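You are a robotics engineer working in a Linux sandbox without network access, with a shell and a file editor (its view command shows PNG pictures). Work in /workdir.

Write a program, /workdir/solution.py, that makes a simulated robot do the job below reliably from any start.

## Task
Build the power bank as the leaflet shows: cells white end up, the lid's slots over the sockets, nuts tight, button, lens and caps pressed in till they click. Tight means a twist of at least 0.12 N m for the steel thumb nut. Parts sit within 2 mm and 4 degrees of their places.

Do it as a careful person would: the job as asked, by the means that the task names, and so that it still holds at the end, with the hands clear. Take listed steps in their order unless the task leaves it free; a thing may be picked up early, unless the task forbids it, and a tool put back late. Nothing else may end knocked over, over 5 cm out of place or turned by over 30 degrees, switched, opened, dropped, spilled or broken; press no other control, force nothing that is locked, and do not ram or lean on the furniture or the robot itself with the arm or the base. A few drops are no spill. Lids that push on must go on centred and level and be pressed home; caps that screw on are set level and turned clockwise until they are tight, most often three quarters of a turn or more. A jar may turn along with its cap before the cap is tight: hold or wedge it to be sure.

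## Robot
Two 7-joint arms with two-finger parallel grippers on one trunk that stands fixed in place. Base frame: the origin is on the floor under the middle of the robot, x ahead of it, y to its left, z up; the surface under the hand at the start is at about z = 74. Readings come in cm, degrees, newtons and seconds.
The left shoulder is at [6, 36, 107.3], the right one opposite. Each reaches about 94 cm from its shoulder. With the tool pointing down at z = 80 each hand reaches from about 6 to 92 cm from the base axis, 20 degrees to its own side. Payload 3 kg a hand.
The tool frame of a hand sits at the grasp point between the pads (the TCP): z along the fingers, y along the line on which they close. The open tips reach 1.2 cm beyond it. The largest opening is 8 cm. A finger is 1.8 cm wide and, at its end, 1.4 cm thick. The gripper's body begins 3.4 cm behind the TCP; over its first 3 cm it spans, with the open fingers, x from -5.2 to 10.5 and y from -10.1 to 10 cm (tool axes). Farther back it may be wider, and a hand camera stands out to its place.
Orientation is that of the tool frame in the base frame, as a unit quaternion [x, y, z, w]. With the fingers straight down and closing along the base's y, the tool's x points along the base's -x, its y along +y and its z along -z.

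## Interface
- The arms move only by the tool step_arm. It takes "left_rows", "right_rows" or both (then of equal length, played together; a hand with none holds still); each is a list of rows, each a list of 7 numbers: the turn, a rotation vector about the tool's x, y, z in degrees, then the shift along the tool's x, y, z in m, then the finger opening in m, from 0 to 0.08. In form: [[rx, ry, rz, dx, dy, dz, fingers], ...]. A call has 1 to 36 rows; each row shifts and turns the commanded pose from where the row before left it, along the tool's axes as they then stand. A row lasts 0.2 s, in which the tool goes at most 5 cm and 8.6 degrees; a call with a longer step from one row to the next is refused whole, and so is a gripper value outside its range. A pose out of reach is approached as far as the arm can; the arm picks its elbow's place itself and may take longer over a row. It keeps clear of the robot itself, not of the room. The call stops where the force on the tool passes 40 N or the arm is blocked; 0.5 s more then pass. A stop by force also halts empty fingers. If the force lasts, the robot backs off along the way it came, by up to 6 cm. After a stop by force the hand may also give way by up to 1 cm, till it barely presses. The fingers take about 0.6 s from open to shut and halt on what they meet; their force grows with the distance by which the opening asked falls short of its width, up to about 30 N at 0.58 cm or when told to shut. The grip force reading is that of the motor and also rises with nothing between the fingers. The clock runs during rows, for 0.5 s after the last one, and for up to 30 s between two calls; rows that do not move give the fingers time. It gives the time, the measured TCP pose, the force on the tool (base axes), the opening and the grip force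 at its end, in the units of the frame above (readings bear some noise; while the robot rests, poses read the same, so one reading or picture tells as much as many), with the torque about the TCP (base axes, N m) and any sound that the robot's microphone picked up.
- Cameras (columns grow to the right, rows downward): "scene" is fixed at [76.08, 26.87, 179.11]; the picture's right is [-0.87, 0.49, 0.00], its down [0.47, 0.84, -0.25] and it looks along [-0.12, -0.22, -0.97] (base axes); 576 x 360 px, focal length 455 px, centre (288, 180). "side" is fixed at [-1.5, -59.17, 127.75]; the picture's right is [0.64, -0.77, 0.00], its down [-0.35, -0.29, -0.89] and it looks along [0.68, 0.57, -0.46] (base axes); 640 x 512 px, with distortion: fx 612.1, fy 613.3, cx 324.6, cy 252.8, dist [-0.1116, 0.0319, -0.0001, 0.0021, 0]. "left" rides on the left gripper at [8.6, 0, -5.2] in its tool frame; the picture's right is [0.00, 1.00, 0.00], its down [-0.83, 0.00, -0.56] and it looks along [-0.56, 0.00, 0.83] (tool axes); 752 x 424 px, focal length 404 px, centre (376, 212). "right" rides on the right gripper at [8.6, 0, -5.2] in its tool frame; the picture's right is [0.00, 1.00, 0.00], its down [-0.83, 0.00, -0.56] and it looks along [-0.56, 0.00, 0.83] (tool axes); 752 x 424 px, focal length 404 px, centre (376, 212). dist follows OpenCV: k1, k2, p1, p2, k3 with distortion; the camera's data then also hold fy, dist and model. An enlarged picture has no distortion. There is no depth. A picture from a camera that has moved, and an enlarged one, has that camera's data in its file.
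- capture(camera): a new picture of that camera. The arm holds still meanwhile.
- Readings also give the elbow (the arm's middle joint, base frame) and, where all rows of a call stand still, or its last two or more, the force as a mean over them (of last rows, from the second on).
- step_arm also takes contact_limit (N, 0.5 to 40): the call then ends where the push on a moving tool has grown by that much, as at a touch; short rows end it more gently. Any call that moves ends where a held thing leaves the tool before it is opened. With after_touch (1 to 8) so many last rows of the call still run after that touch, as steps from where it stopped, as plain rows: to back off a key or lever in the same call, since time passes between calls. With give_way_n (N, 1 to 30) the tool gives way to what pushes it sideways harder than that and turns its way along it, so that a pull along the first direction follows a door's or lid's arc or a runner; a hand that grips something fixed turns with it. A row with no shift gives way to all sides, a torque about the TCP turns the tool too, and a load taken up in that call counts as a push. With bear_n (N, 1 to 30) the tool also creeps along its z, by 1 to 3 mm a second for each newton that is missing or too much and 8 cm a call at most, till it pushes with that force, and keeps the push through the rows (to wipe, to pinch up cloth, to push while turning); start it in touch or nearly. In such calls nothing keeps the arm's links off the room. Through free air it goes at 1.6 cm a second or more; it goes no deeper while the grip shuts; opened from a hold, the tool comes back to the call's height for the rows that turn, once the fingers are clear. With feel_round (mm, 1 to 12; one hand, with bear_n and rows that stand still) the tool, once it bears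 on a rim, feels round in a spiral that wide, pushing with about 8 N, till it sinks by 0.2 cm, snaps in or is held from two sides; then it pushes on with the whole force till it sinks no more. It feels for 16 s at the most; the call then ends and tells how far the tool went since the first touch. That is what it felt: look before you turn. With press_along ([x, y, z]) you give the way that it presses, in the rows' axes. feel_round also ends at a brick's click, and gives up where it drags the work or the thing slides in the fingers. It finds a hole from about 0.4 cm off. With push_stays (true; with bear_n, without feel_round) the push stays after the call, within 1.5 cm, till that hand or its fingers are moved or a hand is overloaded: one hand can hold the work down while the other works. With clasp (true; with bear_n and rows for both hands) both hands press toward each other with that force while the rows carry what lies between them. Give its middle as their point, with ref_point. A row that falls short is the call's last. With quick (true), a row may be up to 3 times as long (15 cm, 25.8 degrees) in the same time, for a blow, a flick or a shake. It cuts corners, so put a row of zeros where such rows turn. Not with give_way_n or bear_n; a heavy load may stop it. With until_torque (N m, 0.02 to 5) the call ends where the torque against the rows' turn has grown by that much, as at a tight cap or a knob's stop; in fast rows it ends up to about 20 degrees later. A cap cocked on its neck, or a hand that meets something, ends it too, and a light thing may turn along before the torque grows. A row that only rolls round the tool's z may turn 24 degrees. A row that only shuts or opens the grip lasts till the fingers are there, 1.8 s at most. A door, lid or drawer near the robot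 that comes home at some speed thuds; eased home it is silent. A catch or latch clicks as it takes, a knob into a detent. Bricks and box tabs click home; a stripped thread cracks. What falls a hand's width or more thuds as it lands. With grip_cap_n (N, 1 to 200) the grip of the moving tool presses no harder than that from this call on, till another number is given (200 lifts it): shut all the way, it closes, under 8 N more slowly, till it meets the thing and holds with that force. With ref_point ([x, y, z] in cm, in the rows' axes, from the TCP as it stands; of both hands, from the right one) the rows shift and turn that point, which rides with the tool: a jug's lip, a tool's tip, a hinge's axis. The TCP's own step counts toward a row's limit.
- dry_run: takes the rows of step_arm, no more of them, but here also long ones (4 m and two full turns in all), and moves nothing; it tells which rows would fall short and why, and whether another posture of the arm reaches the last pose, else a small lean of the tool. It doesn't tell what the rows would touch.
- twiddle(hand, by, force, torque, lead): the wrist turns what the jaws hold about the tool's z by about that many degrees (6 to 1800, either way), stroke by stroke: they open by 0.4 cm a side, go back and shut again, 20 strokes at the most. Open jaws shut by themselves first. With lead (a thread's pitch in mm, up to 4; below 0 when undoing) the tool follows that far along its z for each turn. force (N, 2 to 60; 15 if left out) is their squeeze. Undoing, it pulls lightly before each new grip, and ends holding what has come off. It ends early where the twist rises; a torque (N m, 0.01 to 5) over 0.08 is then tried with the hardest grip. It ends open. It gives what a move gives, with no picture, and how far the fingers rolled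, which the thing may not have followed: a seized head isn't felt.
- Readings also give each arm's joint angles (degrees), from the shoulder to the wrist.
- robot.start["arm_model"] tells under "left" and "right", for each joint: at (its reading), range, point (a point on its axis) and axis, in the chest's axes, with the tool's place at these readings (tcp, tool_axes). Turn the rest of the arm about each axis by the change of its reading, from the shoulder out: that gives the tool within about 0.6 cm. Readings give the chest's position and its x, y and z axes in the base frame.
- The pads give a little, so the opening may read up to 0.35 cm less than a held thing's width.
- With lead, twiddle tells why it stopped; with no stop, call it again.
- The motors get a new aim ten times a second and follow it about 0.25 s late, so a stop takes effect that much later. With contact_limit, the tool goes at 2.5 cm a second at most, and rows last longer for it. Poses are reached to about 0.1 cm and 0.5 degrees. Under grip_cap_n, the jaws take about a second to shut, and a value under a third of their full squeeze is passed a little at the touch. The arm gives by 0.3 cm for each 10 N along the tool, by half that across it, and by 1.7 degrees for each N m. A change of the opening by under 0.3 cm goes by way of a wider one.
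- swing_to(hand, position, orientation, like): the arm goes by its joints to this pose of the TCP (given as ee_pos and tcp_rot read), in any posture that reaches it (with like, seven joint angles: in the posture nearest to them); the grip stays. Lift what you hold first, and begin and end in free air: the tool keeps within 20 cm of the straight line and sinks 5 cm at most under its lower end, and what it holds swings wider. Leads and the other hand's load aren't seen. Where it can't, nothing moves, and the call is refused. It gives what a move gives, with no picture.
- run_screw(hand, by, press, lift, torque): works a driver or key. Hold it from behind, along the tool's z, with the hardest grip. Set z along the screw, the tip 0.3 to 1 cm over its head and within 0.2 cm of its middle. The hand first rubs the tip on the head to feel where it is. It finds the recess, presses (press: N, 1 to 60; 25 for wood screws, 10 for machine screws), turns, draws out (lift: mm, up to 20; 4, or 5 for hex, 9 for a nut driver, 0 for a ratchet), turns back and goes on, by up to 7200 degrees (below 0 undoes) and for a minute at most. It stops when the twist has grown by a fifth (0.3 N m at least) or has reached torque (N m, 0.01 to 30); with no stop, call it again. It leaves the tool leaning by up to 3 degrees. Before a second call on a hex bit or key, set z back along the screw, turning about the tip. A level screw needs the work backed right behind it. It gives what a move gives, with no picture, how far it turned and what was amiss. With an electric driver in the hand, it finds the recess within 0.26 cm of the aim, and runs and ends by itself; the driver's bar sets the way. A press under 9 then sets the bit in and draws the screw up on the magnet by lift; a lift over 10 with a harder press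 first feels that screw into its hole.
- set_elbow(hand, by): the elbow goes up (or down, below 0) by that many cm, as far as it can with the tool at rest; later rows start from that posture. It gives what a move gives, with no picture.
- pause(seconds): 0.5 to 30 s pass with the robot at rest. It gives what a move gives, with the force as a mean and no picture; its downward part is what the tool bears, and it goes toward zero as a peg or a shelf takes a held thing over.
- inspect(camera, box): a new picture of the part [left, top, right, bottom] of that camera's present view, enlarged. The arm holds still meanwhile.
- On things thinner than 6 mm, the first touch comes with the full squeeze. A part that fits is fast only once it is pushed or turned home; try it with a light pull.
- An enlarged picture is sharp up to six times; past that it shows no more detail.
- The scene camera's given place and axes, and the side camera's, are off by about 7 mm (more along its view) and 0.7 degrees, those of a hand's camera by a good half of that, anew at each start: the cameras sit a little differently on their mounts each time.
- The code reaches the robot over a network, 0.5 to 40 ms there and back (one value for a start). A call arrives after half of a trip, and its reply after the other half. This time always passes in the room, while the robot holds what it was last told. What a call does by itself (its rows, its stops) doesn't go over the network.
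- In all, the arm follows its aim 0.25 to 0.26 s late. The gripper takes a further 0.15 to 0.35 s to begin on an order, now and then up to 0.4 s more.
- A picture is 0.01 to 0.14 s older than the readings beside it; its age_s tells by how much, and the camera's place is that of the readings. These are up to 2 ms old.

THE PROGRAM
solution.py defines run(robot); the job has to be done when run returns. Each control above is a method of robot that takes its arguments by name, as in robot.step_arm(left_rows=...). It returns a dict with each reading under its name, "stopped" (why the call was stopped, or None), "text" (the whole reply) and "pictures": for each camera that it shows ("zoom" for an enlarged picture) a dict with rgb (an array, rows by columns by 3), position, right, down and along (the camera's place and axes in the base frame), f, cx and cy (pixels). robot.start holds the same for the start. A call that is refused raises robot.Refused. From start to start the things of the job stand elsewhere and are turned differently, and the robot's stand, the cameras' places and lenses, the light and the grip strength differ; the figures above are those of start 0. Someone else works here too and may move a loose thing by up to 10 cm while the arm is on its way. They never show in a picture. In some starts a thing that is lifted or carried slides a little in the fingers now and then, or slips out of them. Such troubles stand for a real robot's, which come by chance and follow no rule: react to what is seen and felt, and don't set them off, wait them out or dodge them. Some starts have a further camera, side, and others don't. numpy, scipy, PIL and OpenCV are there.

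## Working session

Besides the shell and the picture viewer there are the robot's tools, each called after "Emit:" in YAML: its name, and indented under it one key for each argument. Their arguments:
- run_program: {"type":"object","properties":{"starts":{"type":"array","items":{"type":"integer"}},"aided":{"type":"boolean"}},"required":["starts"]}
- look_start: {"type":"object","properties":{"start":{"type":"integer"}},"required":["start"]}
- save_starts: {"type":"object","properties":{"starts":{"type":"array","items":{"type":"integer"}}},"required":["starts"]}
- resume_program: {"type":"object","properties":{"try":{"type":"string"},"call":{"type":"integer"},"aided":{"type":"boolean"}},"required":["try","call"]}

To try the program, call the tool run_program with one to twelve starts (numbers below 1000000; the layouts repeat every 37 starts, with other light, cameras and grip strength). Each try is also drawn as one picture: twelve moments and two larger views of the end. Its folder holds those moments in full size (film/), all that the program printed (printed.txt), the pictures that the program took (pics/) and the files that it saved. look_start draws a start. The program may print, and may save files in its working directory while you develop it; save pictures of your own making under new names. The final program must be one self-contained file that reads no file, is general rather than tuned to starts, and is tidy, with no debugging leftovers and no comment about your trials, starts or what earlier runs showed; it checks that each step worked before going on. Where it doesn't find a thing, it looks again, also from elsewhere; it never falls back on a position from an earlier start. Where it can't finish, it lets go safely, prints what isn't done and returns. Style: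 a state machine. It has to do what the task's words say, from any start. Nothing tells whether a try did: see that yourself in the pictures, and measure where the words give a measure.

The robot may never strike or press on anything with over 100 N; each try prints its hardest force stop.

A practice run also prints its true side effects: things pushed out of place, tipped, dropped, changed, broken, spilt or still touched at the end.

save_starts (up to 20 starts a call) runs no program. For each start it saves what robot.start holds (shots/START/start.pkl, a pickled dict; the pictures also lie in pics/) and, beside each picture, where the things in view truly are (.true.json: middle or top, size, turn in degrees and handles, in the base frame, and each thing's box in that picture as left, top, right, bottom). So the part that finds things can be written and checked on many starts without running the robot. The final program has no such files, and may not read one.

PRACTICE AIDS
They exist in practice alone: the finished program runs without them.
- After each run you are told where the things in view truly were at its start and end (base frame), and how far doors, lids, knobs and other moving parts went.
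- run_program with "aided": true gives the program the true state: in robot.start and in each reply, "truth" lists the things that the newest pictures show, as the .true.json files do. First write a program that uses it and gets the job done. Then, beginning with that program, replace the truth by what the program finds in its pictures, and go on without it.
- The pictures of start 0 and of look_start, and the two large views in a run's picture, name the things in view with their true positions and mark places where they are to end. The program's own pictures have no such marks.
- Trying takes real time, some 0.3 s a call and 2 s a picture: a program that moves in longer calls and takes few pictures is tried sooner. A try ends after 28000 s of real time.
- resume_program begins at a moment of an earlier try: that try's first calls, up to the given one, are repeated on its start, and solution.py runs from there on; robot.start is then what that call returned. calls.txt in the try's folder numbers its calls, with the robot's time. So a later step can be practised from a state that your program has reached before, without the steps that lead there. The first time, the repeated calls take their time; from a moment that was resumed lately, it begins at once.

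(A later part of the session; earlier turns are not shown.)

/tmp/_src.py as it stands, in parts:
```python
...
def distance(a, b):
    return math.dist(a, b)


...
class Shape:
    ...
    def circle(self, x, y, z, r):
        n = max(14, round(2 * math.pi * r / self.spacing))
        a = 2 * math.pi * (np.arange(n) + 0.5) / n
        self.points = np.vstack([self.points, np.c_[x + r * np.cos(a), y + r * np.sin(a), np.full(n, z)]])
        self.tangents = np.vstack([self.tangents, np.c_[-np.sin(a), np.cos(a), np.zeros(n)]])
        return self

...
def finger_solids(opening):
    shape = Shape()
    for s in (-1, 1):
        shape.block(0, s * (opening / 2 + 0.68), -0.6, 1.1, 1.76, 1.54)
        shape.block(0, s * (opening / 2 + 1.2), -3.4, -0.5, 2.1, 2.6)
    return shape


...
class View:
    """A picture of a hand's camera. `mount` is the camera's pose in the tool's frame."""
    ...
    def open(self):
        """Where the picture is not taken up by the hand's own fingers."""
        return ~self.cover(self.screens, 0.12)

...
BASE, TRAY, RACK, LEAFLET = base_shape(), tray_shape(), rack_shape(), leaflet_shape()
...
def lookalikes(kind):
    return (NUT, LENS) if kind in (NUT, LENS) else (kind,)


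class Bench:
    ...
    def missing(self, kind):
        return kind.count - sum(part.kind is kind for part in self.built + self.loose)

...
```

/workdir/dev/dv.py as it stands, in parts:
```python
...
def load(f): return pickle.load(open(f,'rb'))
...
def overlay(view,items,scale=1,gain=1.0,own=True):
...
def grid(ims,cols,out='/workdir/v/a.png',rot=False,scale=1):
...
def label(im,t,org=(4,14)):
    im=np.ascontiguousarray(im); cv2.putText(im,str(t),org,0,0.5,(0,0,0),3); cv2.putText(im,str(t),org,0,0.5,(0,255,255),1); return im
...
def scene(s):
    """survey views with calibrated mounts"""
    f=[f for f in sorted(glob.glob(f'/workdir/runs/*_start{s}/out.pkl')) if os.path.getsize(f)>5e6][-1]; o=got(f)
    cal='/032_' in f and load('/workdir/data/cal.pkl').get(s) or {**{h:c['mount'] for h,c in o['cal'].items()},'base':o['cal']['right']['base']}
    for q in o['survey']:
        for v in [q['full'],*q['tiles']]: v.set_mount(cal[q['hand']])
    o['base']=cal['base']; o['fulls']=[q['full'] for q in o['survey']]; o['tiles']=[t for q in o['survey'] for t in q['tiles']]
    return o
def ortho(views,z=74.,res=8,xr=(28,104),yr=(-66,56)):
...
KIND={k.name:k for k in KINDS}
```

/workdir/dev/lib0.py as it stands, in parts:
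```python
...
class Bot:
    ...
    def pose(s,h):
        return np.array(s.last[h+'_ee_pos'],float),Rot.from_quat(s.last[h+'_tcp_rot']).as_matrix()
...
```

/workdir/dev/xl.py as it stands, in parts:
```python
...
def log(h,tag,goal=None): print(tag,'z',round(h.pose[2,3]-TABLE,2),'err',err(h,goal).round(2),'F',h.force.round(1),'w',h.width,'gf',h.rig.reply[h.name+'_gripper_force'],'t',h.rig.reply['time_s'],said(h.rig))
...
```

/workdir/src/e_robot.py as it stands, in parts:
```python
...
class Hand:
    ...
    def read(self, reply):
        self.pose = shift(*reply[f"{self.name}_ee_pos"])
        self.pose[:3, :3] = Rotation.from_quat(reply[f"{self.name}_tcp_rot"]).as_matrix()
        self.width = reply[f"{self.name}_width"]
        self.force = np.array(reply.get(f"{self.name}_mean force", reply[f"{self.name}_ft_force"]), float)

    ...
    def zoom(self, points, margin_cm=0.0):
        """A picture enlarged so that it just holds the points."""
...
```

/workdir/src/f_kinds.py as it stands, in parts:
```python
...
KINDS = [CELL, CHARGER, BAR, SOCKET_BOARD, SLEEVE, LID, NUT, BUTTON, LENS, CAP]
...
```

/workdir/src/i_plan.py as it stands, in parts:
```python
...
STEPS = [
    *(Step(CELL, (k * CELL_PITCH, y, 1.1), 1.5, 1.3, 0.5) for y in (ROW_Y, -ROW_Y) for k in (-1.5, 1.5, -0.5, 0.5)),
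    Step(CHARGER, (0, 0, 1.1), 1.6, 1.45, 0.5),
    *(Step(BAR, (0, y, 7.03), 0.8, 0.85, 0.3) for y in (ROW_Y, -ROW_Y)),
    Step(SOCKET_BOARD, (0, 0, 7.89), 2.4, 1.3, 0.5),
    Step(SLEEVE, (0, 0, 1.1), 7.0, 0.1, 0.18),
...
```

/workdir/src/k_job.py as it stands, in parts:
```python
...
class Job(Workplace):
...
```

```bash
cd /workdir; awk '/charging board\(8\)/{f=1} f' runs/038_start226/log.txt | grep -E "look#|route|SETB|TOUCH|stopped|twid|heard|dry|^== .*(survey|drag|hand_over)" | sed -E 's/F\[[^]]*\]//g; s/\{.contact_limit.: ([0-9.]+)\}/cl\1/' | cut -c1-250 | head -130
```

```text
  route ('+z', array([ 75.99, -12.02,  77.47])) pickRt3y90o1.55^0.00c1.2 > seatRt0y90o1.55^1.32c3.5
  look#250 hover charging board score 0.88 moved [ 0.04  0.01 -0.    0.   -0.06  0.06]
  look#258 hand charging board score 0.93 moved [ 0.02 -0.03  0.05 -0.23 -0.16  0.07]
  route ('+z', array([68.85,  5.  , 78.13])) seatRt0y90o1.55^1.34c3.6
  look#261 hand charging board score 0.71 moved [ 0.09 -0.03  0.   -0.74 -0.84 -0.22]
  look#270 place charging board score 0.73 moved [ 0.02  0.01 -0.03 -0.05 -0.08  0.23]
  look#274 examine contact bar score 0.92 moved [ 0.02 -0.04  0.04  0.03 -0.01  0.08]
  look#279 examine contact bar score 0.98 moved [-0.01  0.03  0.    0.06 -0.   -0.1 ]
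  route ('+z', array([ 63.4 , -24.7 ,  75.86])) pickRt0y37o3.60^0.00c0.4 > seatRt0y90o3.60^0.32c1.3
  look#283 hover contact bar score 1.00 moved [ 0.01  0.01  0.01 -0.02  0.02 -0.06]
  look#290 hand contact bar score 0.87 moved [ 0.03  0.01 -0.02  0.02 -0.43 -0.07]
  route ('+z', array([70.65,  5.  , 81.49])) seatRt1y90o3.60^0.27c1.3
  look#293 hand contact bar score 0.89 moved [-0.01  0.01 -0.01 -0.09  0.42 -0.  ]
  look#305 place contact bar score 1.00 moved [ 0.    0.06 -0.06 -0.03 -0.17  0.14]
  route ('+z', array([61.37,  0.98, 74.46])) pickLt28y-85o3.60^0.00c3.1 > put_downLt28y-90o3.60^0.00c3.9 > pickRt0y90o3.60^0.00c0.3 > seatRt0y90o3.60^0.61c1.6
  look#309 hover contact bar score 1.00 moved [ 0.02  0.    0.01  0.02 -0.    0.07]
  look#319 hand contact bar score 1.00 moved [-0.02 -0.   -0.03 -0.05  0.53  0.5 ]
  route ('+z', array([41.  ,  2.  , 74.43])) put_downLt28y-90o3.60^0.00c4.0 > pickRt0y90o3.60^0.00c0.3 > seatRt0y90o3.60^0.61c1.6
  look#322 hand contact bar score 1.00 moved [ 0.    0.   -0.01 -0.09 -0.02 -0.01]
   #324 461s step L10 41.07,-1.41,1.64 err[0.09 0.03 0.26]  w2.15 q77,40,-25,116,-2,50,-35 cl2.5 stopped in row 9 (left hand): TOUCH
  route ('+z', array([41.09,  2.03, 74.43])) pickRt0y90o3.60^0.00c0.3 > seatRt0y90o3.60^0.61c1.6
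  look#331 hover contact bar score 1.00 moved [ 0.    0.    0.02  0.01 -0.   -0.35]
  look#340 hand contact bar score 0.89 moved [ 0.01  0.02 -0.01  0.71  0.12 -0.1 ]
  route ('+z', array([67.35,  5.  , 81.49])) seatRt1y90o3.60^0.57c1.5
  look#343 hand contact bar score 0.85 moved [-0.    0.04 -0.02 -0.28  0.28 -0.02]
  look#355 place contact bar score 0.99 moved [ 0.03  0.03 -0.04 -0.1  -0.27  0.14]
  route ('+z', array([ 67.5 , -12.  ,  76.63])) pickRt0y90o6.40^0.00c0.1 > seatRt0y90o6.40^0.70c1.9
  look#358 hover socket board score 0.93 moved [ 0.    0.04 -0.   -0.06 -0.04 -0.04]
  look#366 hand socket board score 0.96 moved [ 0.01  0.02  0.03  0.96  0.07 -0.18]
  route ('+z', array([69.  ,  5.  , 82.38])) seatRt1y90o6.40^0.71c2.0
  look#369 hand socket board score 0.92 moved [ 0.   -0.   -0.   -0.04  0.01 -0.02]
  look#378 place socket board score 0.89 moved [ 0.01 -0.04 -0.04 -0.11 -0.12  0.35]
  route ('+z', array([52.63, 12.69, 77.88])) pickLt0y-148o7.37^0.00c0.4 > seatLt0y-90o6.87^0.00c0.8
  look#382 hover sleeve score 0.80 moved [-0.01  0.04  0.    0.03  0.04 -0.02]
  look#391 hand sleeve score 0.84 moved [ 0.   -0.03  0.01 -0.14  0.04  0.32]
  route ('+z', array([69.,  5., 79.])) seatLt0y-90o6.87^0.00c0.8
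  look#394 hand sleeve score 0.73 moved [-0.   -0.01  0.01 -0.09  0.04 -0.09]
   #397 562s step L26 69.03,4.99,7.98 err[ 0.04 -0.01  0.26]  w6.0 q164,-66,-121,85,-61,64,-36 cl4.0 stopped in row 26 (left hand): TOUCH
  look#401 place sleeve score 0.95 moved [ 0.06  0.   -0.03 -0.13  0.09 -0.49]
  route ('+z', array([ 74.48, -25.98,  76.54])) pickRt0y90o7.40^0.00c0.8 > seatRt0y90o7.40^0.00c0.2
  look#405 hover lid score 1.00 moved [ 0.01 -0.01  0.   -0.01  0.   -0.12]
  look#415 hand lid score 0.98 moved [0.01 0.   0.   0.09 0.03 0.2 ]
  route ('+z', array([69.  ,  5.  , 83.25])) seatRt0y90o7.40^0.00c0.2
  look#418 hand lid score 0.99 moved [ 0.   -0.    0.    0.04  0.07  0.01]
   #421 597s step R14 68.97,5.02,10.18 err[-0.02  0.04  0.23]  w5.98 q57,59,-36,71,36,60,-73 cl4.0 stopped in row 13 (right hand): TOUCH
  look#425 place lid score 1.00 moved [-0.01  0.01 -0.03  0.1   0.02  0.01]
  look#429 examine nut score 1.00 moved [ 0.01  0.01 -0.    0.01 -0.   -0.  ]
  look#433 examine nut score 0.99 moved [ 0.01  0.02  0.   -0.01 -0.03  0.  ]
  route ('+z', array([ 36.2 , -18.09,  74.67])) pickLt0y-105o3.20^0.00c0.0 > seatLt0y-75o3.20^0.00c0.0
  look#437 hover nut score 0.99 moved [ 0.01 -0.01 -0.   -0.01  0.01 -0.05]
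  look#445 hand nut score 0.81 moved [ 0.03  0.03 -0.01 -0.04 -0.38  0.01]
  route ('+z', array([69.  ,  8.8 , 84.27])) seatLt0y-75o3.20^0.00c0.1
   #447 644s step L20 68.73,8.12,13.75 err[-0.27 -0.65  0.73]  w0.0 q42,39,-22,93,18,52,-62  heard: thud | stopped in row 19 (left hand): the held thing left the tool; the commanded pose is now the measured one
!! SETBACK the left hand was stopped on its way: stopped in row 19 (left hand): the held thing left the tool; the commanded pose is now the measured one
== #448 644s cpu47 survey nut(14)
  look#487 examine lens score 0.70 moved [ -0.22   0.27   0.35  -3.55 -23.54   0.73]
  route ('+z', array([ 43.74, -14.34,  74.66])) pickLt0y-105o3.20^0.00c0.0 > seatLt0y-75o3.20^0.00c0.0
   #488 dry left hand would fall short: row 6, 7, 8 (row 6: joint 1 at its end (1 is at the shoulder); short by 4.2 cm and 18.0 degrees; another posture of the arm reaches the last pose)
  route ('+z', array([ 43.74, -14.34,  74.66])) pickLt0y-75o3.20^0.00c0.1 > seatLt0y-75o3.20^0.00c0.0
   #489 dry left hand would fall short: row 5, 6, 7 (row 5: joint 1 at its end (1 is at the shoulder); short by 4.2 cm and 14.0 degrees; another posture of the arm reaches the last pose)
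  route ('+z', array([ 43.74, -14.34,  74.66])) pickLt0y-135o3.20^0.00c0.2 > seatLt0y-75o3.20^0.00c0.0
   #490 dry left hand would fall short: row 7, 8, 9 (row 7: joint 1 at its end (1 is at the shoulder); short by 4.2 cm and 22.0 degrees; another posture of the arm reaches the last pose)
  route ('+z', array([ 43.74, -14.34,  74.66])) pickLt0y-45o3.20^0.00c0.3 > seatLt0y-75o3.20^0.00c0.0
   #491 dry left hand would fall short: row 4, 5, 6 (row 4: joint 1 at its end (1 is at the shoulder); short by 4.2 cm and 10.0 degrees; another posture of the arm reaches the last pose)
  route ('+z', array([ 43.74, -14.34,  74.66])) pickLt0y-165o3.20^0.00c0.3 > seatLt0y-75o3.20^0.00c0.0
   #492 dry left hand would fall short: row 8, 9, 10 (row 8: joint 1 at its end (1 is at the shoulder); short by 4.2 cm and 24.0 degrees; another posture of the arm reaches the last pose)
  route ('+z', array([ 43.74, -14.34,  74.66])) pickLt0y-15o3.20^0.00c0.4 > seatLt0y-75o3.20^0.00c0.0
   #493 dry left hand would fall short: row 3, 4, 5 (row 3: joint 1 at its end (1 is at the shoulder); short by 4.3 cm and 7.0 degrees; another posture of the arm reaches the last pose)
  route ('+z', array([ 43.74, -14.34,  74.66])) pickLt0y165o3.20^0.00c0.5 > seatLt0y-75o3.20^0.00c0.0
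   #494 dry left hand would fall short: row 9, 10, 11 (row 9: joint 1 at its end (1 is at the shoulder); short by 4.0 cm and 26.0 degrees; another posture of the arm reaches the last pose)
  route ('+z', array([ 43.74, -14.34,  74.66])) pickLt0y15o3.20^0.00c0.6 > seatLt0y-75o3.20^0.00c0.0
   #495 dry left hand would fall short: row 3, 4, 5 (row 3: joint 1 at its end (1 is at the shoulder); short by 4.3 cm and 4.0 degrees; another posture of the arm reaches the last pose)
  route ('+z', array([ 43.74, -14.34,  74.66])) pickRt0y75o3.20^0.00c0.0 > seatRt0y75o3.20^0.00c0.7
  look#499 hover nut score 0.95 moved [ 0.    0.   -0.01 -0.01 -0.    0.01]
  look#507 hand nut score 0.74 moved [ 0.03  0.14 -0.08  0.96  0.37  0.01]
  route ('+z', array([69.  ,  8.8 , 84.27])) seatRt1y75o3.20^0.00c0.8
  look#510 hand nut score 0.72 moved [ 0.    0.01 -0.   -0.01  0.01 -0.  ]
   #514 721s step R10 68.98,8.75,11.45 err[0.02 0.05 0.62]  w1.73 q69,80,-71,59,70,79,-61 cl4.0 stopped in row 8 (right hand): TOUCH
   #515 762s twid R0 68.99,8.78,11.27 err[ 0.01  0.03 -0.18]  w2.69 q52,62,-29,60,27,65,111 {'by': 700, 'force': 30, 'torque': 0.2, 'lead': 0.8} fingers rolled: 700.0 | strokes: 5
  look#516 place nut score 0.89 moved [ 0.02  0.01 -0.12  0.03  0.04  0.  ]
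   #519 826s twid R0 68.99,8.82,11.40 err[-0.01  0.02 -0.1 ]  w2.78 q43,57,-13,63,13,61,106 {'by': 1500, 'force': 30, 'torque': 0.2, 'lead': 0.8} fingers rolled: 890.0 | strokes: 6
  look#520 place nut score 0.95 moved [-0.01  0.    0.   -0.05  0.03 -0.  ]
   #523 884s twid R0 69.05,8.80,11.28 err[ 0.05  0.   -0.04]  w2.78 q26,58,16,62,-16,62,-52 {'by': 1500, 'force': 30, 'torque': 0.2, 'lead': 0.8} fingers rolled: 595.0 | strokes: 6 | stopped: the twist at the wrist rose to the torque asked for
  look#525 place nut score 0.94 moved [ 0.06 -0.01 -0.05 -0.01  0.03  0.  ]
  look#529 examine nut score 0.84 moved [-0.02  0.03  0.01 -0.03  0.03  0.  ]
  route ('+z', array([59.8 ,  0.89, 74.66])) pickLt0y0o3.20^0.00c0.4 > seatLt0y-75o3.20^0.00c0.0
  look#533 hover nut score 1.00 moved [ 0.   -0.01 -0.01 -0.01 -0.01  0.09]
  look#542 hand nut score 0.85 moved [ 0.02  0.02 -0.    0.22 -0.19  0.02]
  route ('+z', array([69.  ,  1.2 , 84.27])) seatLt0y-75o3.20^0.00c0.0
  look#545 hand nut score 0.78 moved [-0.01  0.05  0.03  0.22  0.06  0.  ]
   #547 927s step L10 68.96,1.23,11.40 err[-0.03  0.03  0.7 ]  w1.72 q164,-74,-109,80,-70,75,-17 cl4.0 stopped in row 5 (left hand): TOUCH
   #548 968s twid L0 69.00,1.15,11.26 err[ 0.04 -0.08 -0.14]  w2.77 q163,-79,-103,79,-76,79,-176 {'by': 700, 'force': 30, 'torque': 0.2, 'lead': 0.8} fingers rolled: 700.0 | strokes: 5
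  look#549 place nut score 0.95 moved [-0.04 -0.03 -0.12  0.11  0.13  0.  ]
   #551 1031s twid L0 68.97,1.13,11.26 err[-0.03 -0.07 -0.24]  w2.77 q162,-80,-102,80,-78,79,-187 {'by': 1500, 'force': 30, 'torque': 0.2, 'lead': 0.8} fingers rolled: 910.0 | strokes: 6
  look#552 place nut score 0.92 moved [-0.06 -0.05 -0.06  0.18  0.08  0.  ]
   #554 1090s twid L0 68.96,1.20,11.15 err[-0.04  0.   -0.12]  w2.77 q163,-79,-104,79,-77,79,-81 {'by': 1500, 'force': 30, 'torque': 0.2, 'lead': 0.8} fingers rolled: 569.0 | strokes: 6 | stopped: the twist at the wrist rose to the torque asked for
  look#556 place nut score 0.99 moved [-0.05 -0.01 -0.04 -0.19  0.11 -0.  ]
  look#565 examine button score 0.93 moved [ 0.02  0.05  0.03  0.01 -0.01  0.  ]
  route ('-z', array([ 84.02, -38.95,  74.7 ])) pickRt0y45o2.09^0.00c1.0 > hand_overLt90y0o2.50^0.00c4.0 > seatLt0y-76o2.70^0.00c0.0
  look#568 hover button score 0.97 moved [-0.01 -0.04  0.01 -0.01  0.01 -0.  ]
  look#576 hand button score 0.90 moved [ 0.05  0.05 -0.01 -2.21  1.54  0.  ]
  route ('-y~45', array([52., -2., 98.])) hand_overLt90y2o2.50^0.00c4.1 > seatLt0y-76o2.70^0.00c0.0
== #577 1131s cpu66 hand_over button(16)
  look#582 hand button score 0.85 moved [ 0.   -0.01 -0.    0.08 -0.    1.45]
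  look#595 hand button score 0.72 moved [-0.06  0.   -0.01 -0.1  -0.   -0.24]
  route ('+z', array([70.72,  6.26, 83.78])) seatLt0y-76o2.70^0.00c0.0
  look#598 hand button score 0.97 moved [-0.03  0.11  0.05  6.08  1.92 -0.03]
   #602 1173s step L6 70.72,6.36,11.03 err[0.03 0.06 0.07]  w1.24 q160,-63,-121,88,-56,58,-25 cl4.0 stopped in row 6 (left hand): TOUCH
   #609 1185s step L23 70.70,6.23,11.72 err[-0.02 -0.03  0.86]  w0.0 q163,-64,-120,83,-58,67,-39 cl6 stopped in row 15 (left hand): TOUCH
   #610 1188s step L12 70.73,6.24,11.63 err[ 0.01 -0.02  0.77]  w0.0 q163,-64,-120,83,-58,67,-38 cl14 heard: snap | stopped in row 12 (left hand): TOUCH
  look#612 place button score 0.93 moved [ 0.   -0.03 -0.07  0.06  0.21  0.  ]
  route None None
!! SETBACK there is no way to get the lens to its place
  look#617 examine cap score 0.96 moved [ 0.02  0.    0.13  0.18 -0.25 -1.11]
  look#621 examine cap score 0.91 moved [-0.04  0.05  0.18 -0.17 -0.2  -0.58]
  route ('+z', array([ 40.27, -10.13,  74.75])) pickRt0y63o2.37^0.00c0.1 > seatRt0y89o1.87^0.00c0.8
  look#624 hover cap score 0.70 moved [-0.02  0.01 -0.    0.    0.01 -0.26]
  look#633 hand cap score 0.89 moved [-0.08 -0.11  0.11 -2.35  1.98  1.18]
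  route ('+z', array([67.32,  6.31, 83.85])) seatRt4y88o1.87^0.08c1.1
  look#636 hand cap score 0.80 moved [-0.   -0.02  0.02 -0.11  0.1   0.23]
   #639 1244s step R6 67.35,6.43,11.35 err[ 0.03 -0.01  0.36]  w0.95 q3,60,45,76,-42,58,-34 cl4.0 stopped in row 5 (right hand): TOUCH
  route ('+z', array([67.32,  6.31, 83.85])) seatRt4y88o1.87^0.09c1.2
  look#643 hand cap score 0.87 moved [-0.01 -0.13  0.06 -0.99  0.23  0.23]
   #645 1249s step R6 67.31,6.56,11.40 err[-0.01  0.02  0.42]  w0.95 q3,59,45,77,-42,57,-34 cl4.0 stopped in row 4 (right hand): TOUCH
  route ('+z', array([67.32,  6.31, 83.85])) seatRt5y88o1.87^0.14c1.3
  look#649 hand cap score 0.82 moved [-0.   -0.08  0.04 -0.6  -0.12 -0.18]
   #651 1254s step R6 67.44,6.66,11.41 err[0.02 0.06 0.47]  w0.95 q3,60,45,77,-42,57,-34 cl4.0 stopped in row 4 (right hand): TOUCH
  route ('+z', array([67.32,  6.31, 83.85])) seatRt5y88o1.87^0.14c1.3
  look#655 hand cap score 0.84 moved [-0.   -0.03  0.02 -0.28 -0.27 -0.14]
   #658 1260s step R5 67.22,6.66,11.41 err[-0.02  0.03  0.38]  w0.95 q2,59,45,78,-42,56,-34 cl4.0 stopped in row 3 (right hand): TOUCH
```

```bash
cd /workdir; cat > dev/lg <<'EOF'
#!/bin/bash
# lg run from to : compact log
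awk -v a=$2 -v b=${3:-99999} '{if(match($0,/#[0-9]+/)){n=substr($0,RSTART+1,RLENGTH-1)+0}} n>=a&&n<=b' /workdir/runs/$1/log.txt | sed -E "s/\{.contact_limit.: ([0-9.]+)\}/cl\1/; s/; the commanded pose is now the measured one//; s/ +/ /g; s/\[ /[/g; s/array//; s/stopped in row/@row/; s/ \((left|right) hand\)//" | cut -c1-${W:-210}
EOF
chmod +x dev/lg; dev/lg 038_start222 280 304 | grep -v "^==" | tail -22; dev/lg 038_start206 294 298|grep -v "^   #"; echo; dev/lg 038_start208 57 130 | grep -E "route|dry|TOUCH|SETB|look" | head -30
```

```text
 #284 377s step R4 69.01,4.94,11.93 err[-0.01 -0.04 -0.1 ] F[0.2 -1.5 -0.7] w0.07 q41,49,-13,78,22,50,-70 
 #285 378s step R2 68.92,4.96,12.01 err[-0.1 -0.02 -0.02] F[0. -3.1 -0.8] w0.07 q41,49,-13,78,21,50,-70 
 #286 380s step R8 69.00,4.96,9.50 err[-0.02 -0.02 0.27] F[0.2 -2.3 0.4] w0.07 q41,51,-12,78,22,48,-70 cl4.0 
 #287 381s step R2 68.98,4.94,9.23 err[-0.04 -0.04 0. ] F[0.1 -2.2 0.5] w0.07 q41,52,-12,78,22,48,-70 cl4.0 
 #288 382s step R3 69.01,4.95,9.11 err[-0.01 -0.03 0.13] F[-0.3 -1.7 0.1] w0.07 q41,52,-12,78,22,48,-70 cl4.0 @row 3: TOUCH
 #289 384s step R8 69.08,4.95,11.98 err[0.07 0. -0.05] F[0. -1.1 0.3] w0.07 q41,49,-12,78,21,50,-70 
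 route ('+z', ([68.85, 4.99, 78.06])) seatRt8y90o1.55^1.64c4.4
 #291 385s step R3 69.07,4.95,11.97 err[0.06 0. -0.06] F[0.3 -1. 0.3] w0.07 q41,49,-12,78,21,50,-69 
 look#292 hand charging board score 0.70 moved [0.01 0.51 0.01 5.2 -0.02 -0.04]
 #293 387s step R3 69.11,4.99,11.97 err[0.01 -0.05 -0.07] F[-0.1 0.2 -0.1] w0.07 q43,51,-14,75,17,54,-66 
 #294 389s step R8 69.08,5.04,9.30 err[-0.02 0. 0.11] F[-0.5 -0.2 2.3] w0.07 q42,53,-14,74,17,52,-66 cl4.0 
 #295 390s step R2 69.03,5.04,9.31 err[-0.07 0. 0.12] F[0.1 0.6 3.1] w0.07 q42,53,-14,75,17,52,-66 cl4.0 
 #296 391s step R2 69.00,4.90,9.11 err[-0.1 -0.14 -0.08] F[-0.5 0.3 0.7] w0.07 q42,53,-14,75,17,52,-66 cl4.0 
 #297 392s step R2 69.08,4.94,9.17 err[-0.02 -0.1 -0.02] F[-0.2 -0.7 0.5] w0.07 q42,53,-14,74,17,52,-66 cl4.0 
 #298 392s step R2 69.09,4.91,9.12 err[-0.01 -0.13 -0.07] F[-0.8 -0.8 1.4] w0.07 q42,54,-14,74,17,52,-66 cl4.0 
 #299 394s step R3 69.10,4.91,9.12 err[-0. -0.13 0.21] F[-1.2 -0.6 0.4] w0.07 q42,54,-14,74,17,52,-66 cl4.0 @row 3: TOUCH
 #300 396s step R8 68.92,4.93,12.10 err[-0.18 0.02 0.06] F[-0.2 0. -0.2] w0.07 q43,50,-14,75,16,54,-65 
 route ('+z', ([68.85, 4.99, 78.06])) seatRt3y90o1.55^1.56c4.1
 #302 397s step R3 68.92,4.93,12.10 err[-0.18 0.02 0.06] F[0. -0.1 -0.3] w0.07 q43,50,-14,75,16,54,-65 
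 look#303 hand charging board score 0.74 moved [0.01 1.64 0.38 17.39 -0.33 0.65]
 route None None
 #304 401s step R16 41.28,-1.73,17.77 err[0.28 0.27 -0.23] F[-0. 0.1 0. ] w0.07 q59,5,-15,138,2,37,-46 
 #294 429s step R5 77.39,-11.12,8.91 err[0.03 -0.02 0.06] F[0.7 0.3 -1.1] w1.74 q21,54,-3,71,3,54,-57 cl4.0 
 #295 430s step R3 77.39,-11.13,8.91 err[0.03 -0.03 0.06] F[0. -0.2 -0.3] w3.26 q21,54,-3,71,3,54,-57 
 #296 431s step R2 77.34,-11.13,9.80 err[-0.02 -0.03 -0.05] F[0.1 -0.2 1.6] w3.26 q21,54,-3,71,3,55,-57 
 #297 432s step R4 77.30,-11.13,12.86 err[-0.06 -0.03 0.01] F[-0.5 0.2 0.1] w3.26 q22,51,-5,72,5,57,-58 
== #297 432s cpu41 check cell(7)
 look#298 place cell score 0.99 moved [-0.01 -0.03 0. -0.37 0.1 0. ]
== #298 432s cpu41 choose charging board(8)
== #298 432s cpu41 plan charging board(8)
 route None None
!! SETBACK there is no way to get the charging board to its place
== #298 432s cpu41 recover charging board(8)

 route ('+z', ([62.09, -2.29, 77.2 ])) pickRt0y75o3.22^0.00c0.0 > seatRt0y-0o3.22^0.00c0.3
 look#60 hover cell score 0.98 moved [-0.02 0.02 0.04 -0.01 0.03 -0.1 ]
 look#67 hand cell score 1.00 moved [-0.03 -0.06 0.09 0.43 -0.1 -0.02]
 route ('+z', ([70.65, -11.85, 78.4 ])) seatRt0y0o3.22^0.00c0.3
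 look#70 hand cell score 0.77 moved [-0.71 0.09 0.1 0.09 1.93 -0.45]
 #74 112s step R13 71.40,-11.97,8.59 err[0.09 -0.03 1.54] F[-0.9 0.4 0. ] w1.75 q53,52,-40,90,40,51,-2 cl4.0 @row 4: TOUCH
 route ('+z', ([70.65, -11.85, 78.4 ])) seatRt1y15o3.22^0.00c0.3
 look#78 hand cell score 0.71 moved [-0.51 -0.12 0.06 -1.39 3.6 -1.01]
 #81 120s step R12 71.57,-11.80,8.61 err[0.12 -0.04 1.44] F[0. 0.3 0.1] w1.75 q51,50,-37,93,40,45,-19 cl4.0 @row 3: TOUCH
 route ('+z', ([70.65, -11.85, 78.4 ])) seatRt5y166o3.22^0.02c0.7
 look#85 hand cell score 0.24 moved [0. 0. 0. 0. 0. 0.]
 #90 134s step R13 70.14,-11.52,8.57 err[0.14 0.02 1.53] F[1.6 0. 1.4] w1.74 q31,45,-13,89,15,52,-155 cl4.0 @row 5: TOUCH
 route ('+z', ([70.65, -11.85, 78.4 ])) seatRt5y166o3.22^0.02c0.7
 look#94 hand cell score 0.29 moved [0. 0. 0. 0. 0. 0.]
 #100 143s step R13 69.78,-11.63,8.68 err[-0.04 -0.09 1.64] F[0.5 0.3 -0.3] w1.74 q31,44,-13,90,15,51,-155 cl4.0 @row 4: TOUCH
 route ('+z', ([70.65, -11.85, 78.4 ])) seatRt5y166o3.22^0.02c0.7
 look#104 hand cell score 0.29 moved [0. 0. 0. 0. 0. 0.]
 #108 151s step R13 69.96,-11.63,8.54 err[0.05 -0. 1.5 ] F[0.5 0.6 -0.4] w1.74 q30,44,-12,90,15,52,-155 cl4.0 @row 4: TOUCH
 route ('+z', ([70.65, -11.85, 78.4 ])) seatRt5y166o3.22^0.02c0.7
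 look#112 hand cell score 0.20 moved [0. 0. 0. 0. 0. 0.]
 #116 158s step R13 69.90,-11.41,8.60 err[-0.01 0.04 1.56] F[1.5 -0.2 1.1] w1.74 q30,44,-12,90,14,52,-154 cl4.0 @row 4: TOUCH
 route ('+z', ([70.65, -11.85, 78.4 ])) seatRt5y166o3.22^0.02c0.7
 look#120 hand cell score 0.21 moved [0. 0. 0. 0. 0. 0.]
 #125 166s step R13 69.99,-11.59,8.46 err[-0.04 0.07 1.42] F[1. 0.6 0.2] w1.74 q30,45,-12,90,14,51,-154 cl4.0 @row 5: TOUCH
 route ('+z', ([70.65, -11.85, 78.4 ])) seatRt5y166o3.22^0.02c0.7
 look#129 hand cell score 0.20 moved [0. 0. 0. 0. 0. 0.]
```

```bash
cd /workdir; cat > dev/lk.py <<'EOF'
exec(open('/workdir/dev/dv.py').read())
def stream(path):
    with open(path,'rb') as f:
        while True:
            try: yield pickle.load(f)
            except EOFError: return
def fatv(o):
    v=View(dict(o,rgb=cv2.imdecode(np.frombuffer(o['png'],np.uint8),1)),o['tool'],o['mount'],[(finger_solids(o['width']),o['tool'])]); v.width=o['width']; return v
def looks(run,ns=None,tag=None,kind=None):
    for L in stream(f'/workdir/runs/{run}/looks.pkl'):
        if (ns is None or L['n'] in ns) and (tag is None or L['tag']==tag) and (kind is None or L['kind']==kind):
            L['views']=[fatv(v) for v in L['views']]; L['k']=KIND[L['kind']]; yield L
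def state(run,n,i=-1):
    import io
    g={f'k{i}':k for i,k in enumerate(KINDS)}; g.update({f's{i}':k.shape for i,k in enumerate(KINDS)}); g.update({f'step{i}':s for i,s in enumerate(STEPS)}); g.update(BASE=BASE,TRAY=TRAY,RACK=RACK,LEAFLET=LEAFLET)
    class R:
        Refused=KeyError
        start=dict(pictures={h:dict(f=403.7,cx=376,cy=212,rgb=np.zeros((424,752,3))) for h in('left','right')},**{h+k:v for h in('left','right') for k,v in(('_ee_pos',[42,40,108]),('_tcp_rot',[0,1,0,0]),('_width',8),('_ft_force',[0,0,0]),('_joint angles',[0]*7))})
    J=Job(R); g.update(rig=J.rig,left=J.rig.left,right=J.rig.right)
    class U(pickle.Unpickler):
        def persistent_load(s,k): return globals()[k[6:]] if k.startswith('class:') else g[k]
    m,name,blob=[x for x in stream(f'/workdir/runs/{run}/states.pkl') if x[0]<=n][i]
    d=U(io.BytesIO(blob)).load(); J.__dict__.update(d['job'])
    for h in J.rig.hands: h.__dict__.update(d['hands'][h.name])
    return J
if __name__=='__main__' and len(sys.argv)>1 and sys.argv[0].endswith('lk.py'):
    ims=[]
    for a in sys.argv[1:]:
        run,ns=a.split(':')
        for L in looks(run,list(map(int,ns.split(',')))):
            for v in L['views']: ims.append(label(overlay(v,[(L['k'].shape,L['before'] if L['after'] is None else L['after'])],gain=1.2),f"{run[-3:]} #{L['n']} {L['tag']} {L['score']:.2f}"))
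    grid(ims,2 if len(ims)<=4 else 3,scale=.8 if len(ims)<=4 else .62)
EOF
export OMP_NUM_THREADS=1; python3 dev/lk.py 038_start208:67,70,78 038_start222:283,292,303 038_start226:633,636,643; dev/lg 038_start222 272 284 | grep -v "^=="
```

```text
 #273 366s step R15 68.95,5.25,12.95 err[-0.07 0.22 0.29] F[0.1 -0.1 -0.2] w0.07 q45,51,-18,72,17,58,-65 
 look#274 hand charging board score 0.72 moved [-0.02 0.15 -0. 1.13 0.21 0.03]
 #275 367s step R3 68.90,5.17,12.37 err[-0.11 0.16 0.21] F[0.3 0.1 -0.5] w0.07 q46,52,-18,72,16,58,-64 
 #276 368s step R2 68.86,5.04,12.19 err[-0.15 0.03 0.03] F[-0.6 0.1 0.4] w0.07 q46,52,-18,72,16,58,-64 
 #277 369s step R2 69.02,5.02,12.07 err[0.01 0.01 -0.09] F[0.1 0.2 -0.9] w0.07 q45,52,-18,72,16,58,-64 
 #278 370s step R2 69.02,5.03,12.19 err[0.01 0.02 0.03] F[0.4 0.1 -0.1] w0.07 q45,52,-18,72,16,58,-64 
 #279 372s step R8 69.06,4.82,9.48 err[0.05 -0.19 0.17] F[-0.4 -0.8 2.5] w0.07 q45,55,-17,72,16,56,-64 cl4.0 @row 8: TOUCH
 #280 374s step R8 69.04,4.85,12.03 err[-0.02 0.03 -0.13] F[-0.1 0.1 -0. ] w0.07 q45,52,-17,72,16,58,-64 
 route ('+z', ([68.85, 4.99, 78.06])) seatRt1y90o1.55^1.41c3.8
 #282 376s step R3 69.04,4.86,12.03 err[-0.02 0.04 -0.13] F[0.1 -0.1 -0.2] w0.07 q45,52,-17,72,16,58,-64 
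 look#283 hand charging board score 0.68 moved [0. -0.92 0.2 -8.74 -0.13 -0.27]
 #284 377s step R4 69.01,4.94,11.93 err[-0.01 -0.04 -0.1 ] F[0.2 -1.5 -0.7] w0.07 q41,49,-13,78,22,50,-70 
```

View /workdir/v/a.png

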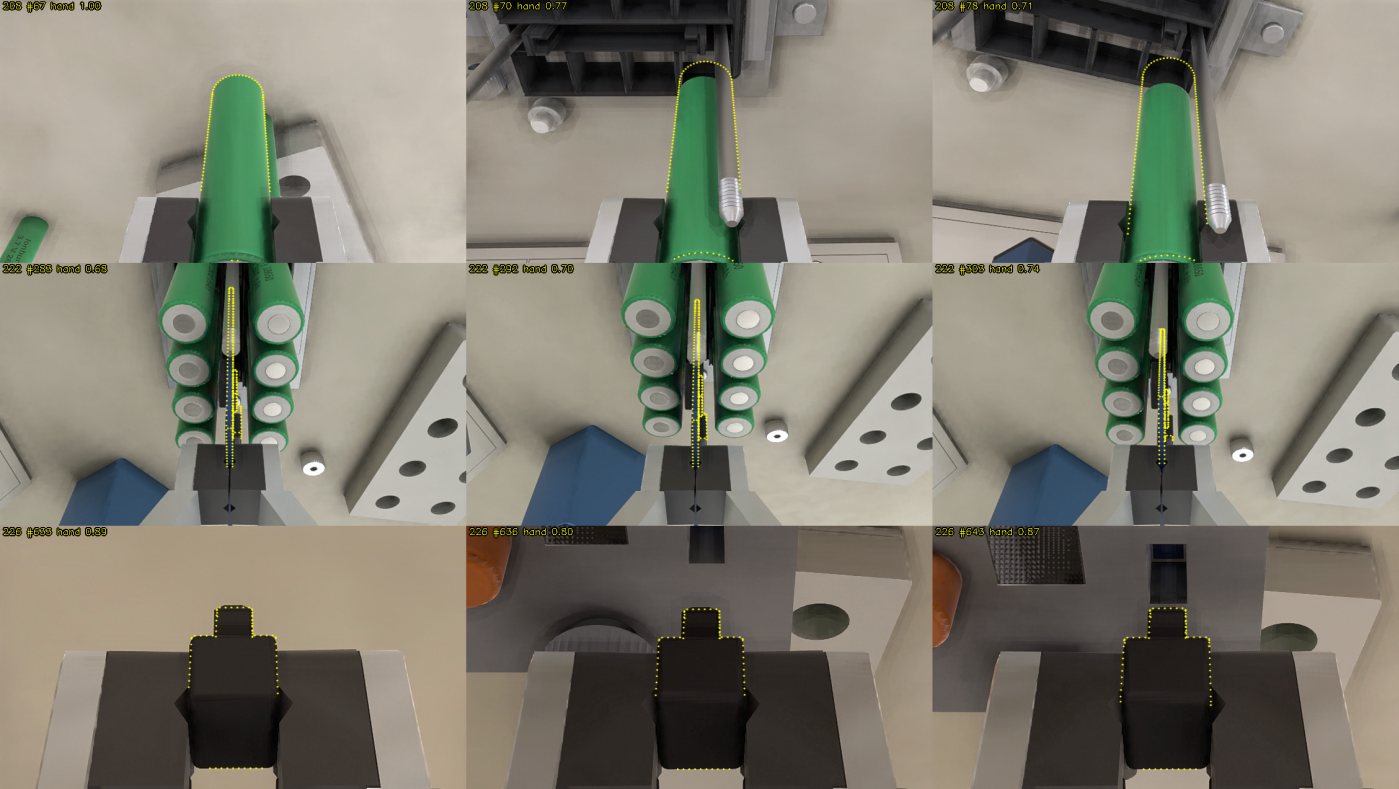

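```bash
cd /workdir; cat > /tmp/t.py <<'EOF'
exec(open('/workdir/dev/lk.py').read())
fs=sorted(glob.glob('/workdir/runs/038_start226/pics/*zoom.json'))
ims=[]
for f in fs[24:29]:
    im=cv2.imread(f[:-4]+'png'); im=np.clip(255*(im/255.)**.55,0,255).astype(np.uint8); ims.append(label(im,f[-13:]))
L=next(looks('038_start226',[270])); ims.append(overlay(L['views'][0],[],gain=1.8))
grid(ims,2)
EOF
python3 /tmp/t.py
```

```text
(no output)
```

View /workdir/v/a.png

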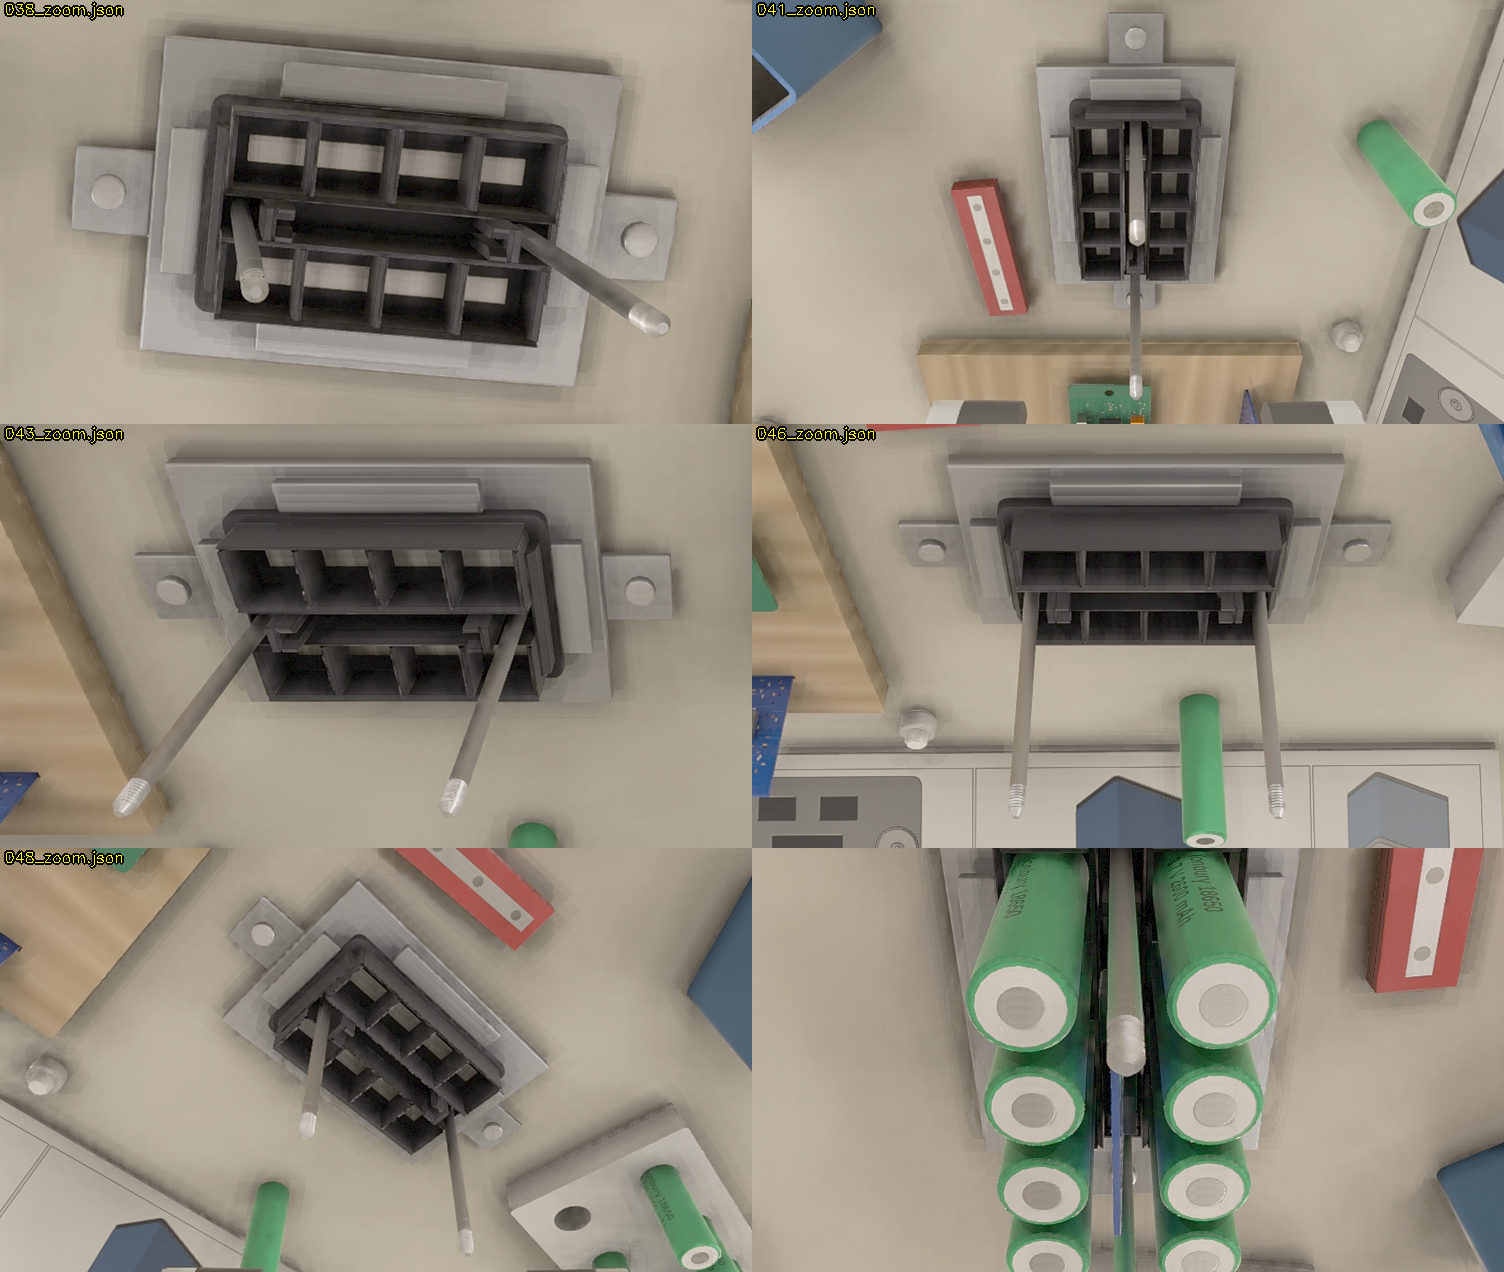

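```bash
cd /workdir; cat > dev/mkb.py <<'EOF'
exec(open('/workdir/dev/lk.py').read())
for run in sys.argv[1:]:
    s=int(run.split('start')[1]); J=state(run,10**6,0); B=J.bench
    ex={}
    for L in stream(f'/workdir/runs/{run}/looks.pkl'):
        if L['tag']=='examine' and L['after'] is not None:
            for p in B.loose:
                if p.kind in lookalikes(KIND[L['kind']]) and distance(p.pose[:3,3],L['before'][:3,3])<.3: p.kind=KIND[L['kind']]; p.pose=L['after']
    pickle.dump(dict(base=B.base,furn=[B.furniture.get(k) for k in(LEAFLET,TRAY,RACK)],loose=[(p.kind.name,p.pose,p.score) for p in B.loose]),open(f'/workdir/data/bench{185+s%37}.pkl','wb'))
    print(s,185+s%37,[k.name for k in KINDS if B.missing(k)])
EOF
export OMP_NUM_THREADS=1; python3 dev/mkb.py 037_start201 037_start203 038_start204 038_start206 038_start208 038_start209
cat > /tmp/t.py <<'EOF'
exec(open('/workdir/dev/dv.py').read())
cases=[(186,78.2,-5),(187,94.3,-37.8),(187,64,-18.1),(188,62.3,-11.4),(191,71.4,-4),(192,78.4,-4.6),(193,71.2,-13),(193,65.4,-13.8),(195,73,-4.2),(196,73.6,-7.6),(197,79.8,-15.8),(198,55,-30.2),(198,74.1,-14.8),(200,88,-15.6),(202,87.6,-24),(205,75.9,-54.1)]
ims=[]; last=None
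for s,x,y in cases:
    if s!=last: o=scene(s); last=s
    im=ortho(o['tiles'],74.5,14,(x-12,x+12),(y-12,y+12)); cv2.circle(im,(168,168),22,(0,0,255),1); ims.append(label(im,f'{s} {x},{y}'))
grid(ims,4)
EOF
python3 /tmp/t.py
```

```text
201 201 []
203 203 []
204 204 []
206 206 []
208 208 []Traceback (most recent call last):
  File "/workdir/dev/mkb.py", line 9, in <module>
    pickle.dump(dict(base=B.base,furn=[B.furniture.get(k) for k in(LEAFLET,TRAY,RACK)],loose=[(p.kind.name,p.pose,p.score) for p in B.loose]),open(f'/workdir/data/bench{185+s%37}.pkl','wb'))
                          ^^^^^^
AttributeError: 'NoneType' object has no attribute 'base'
```

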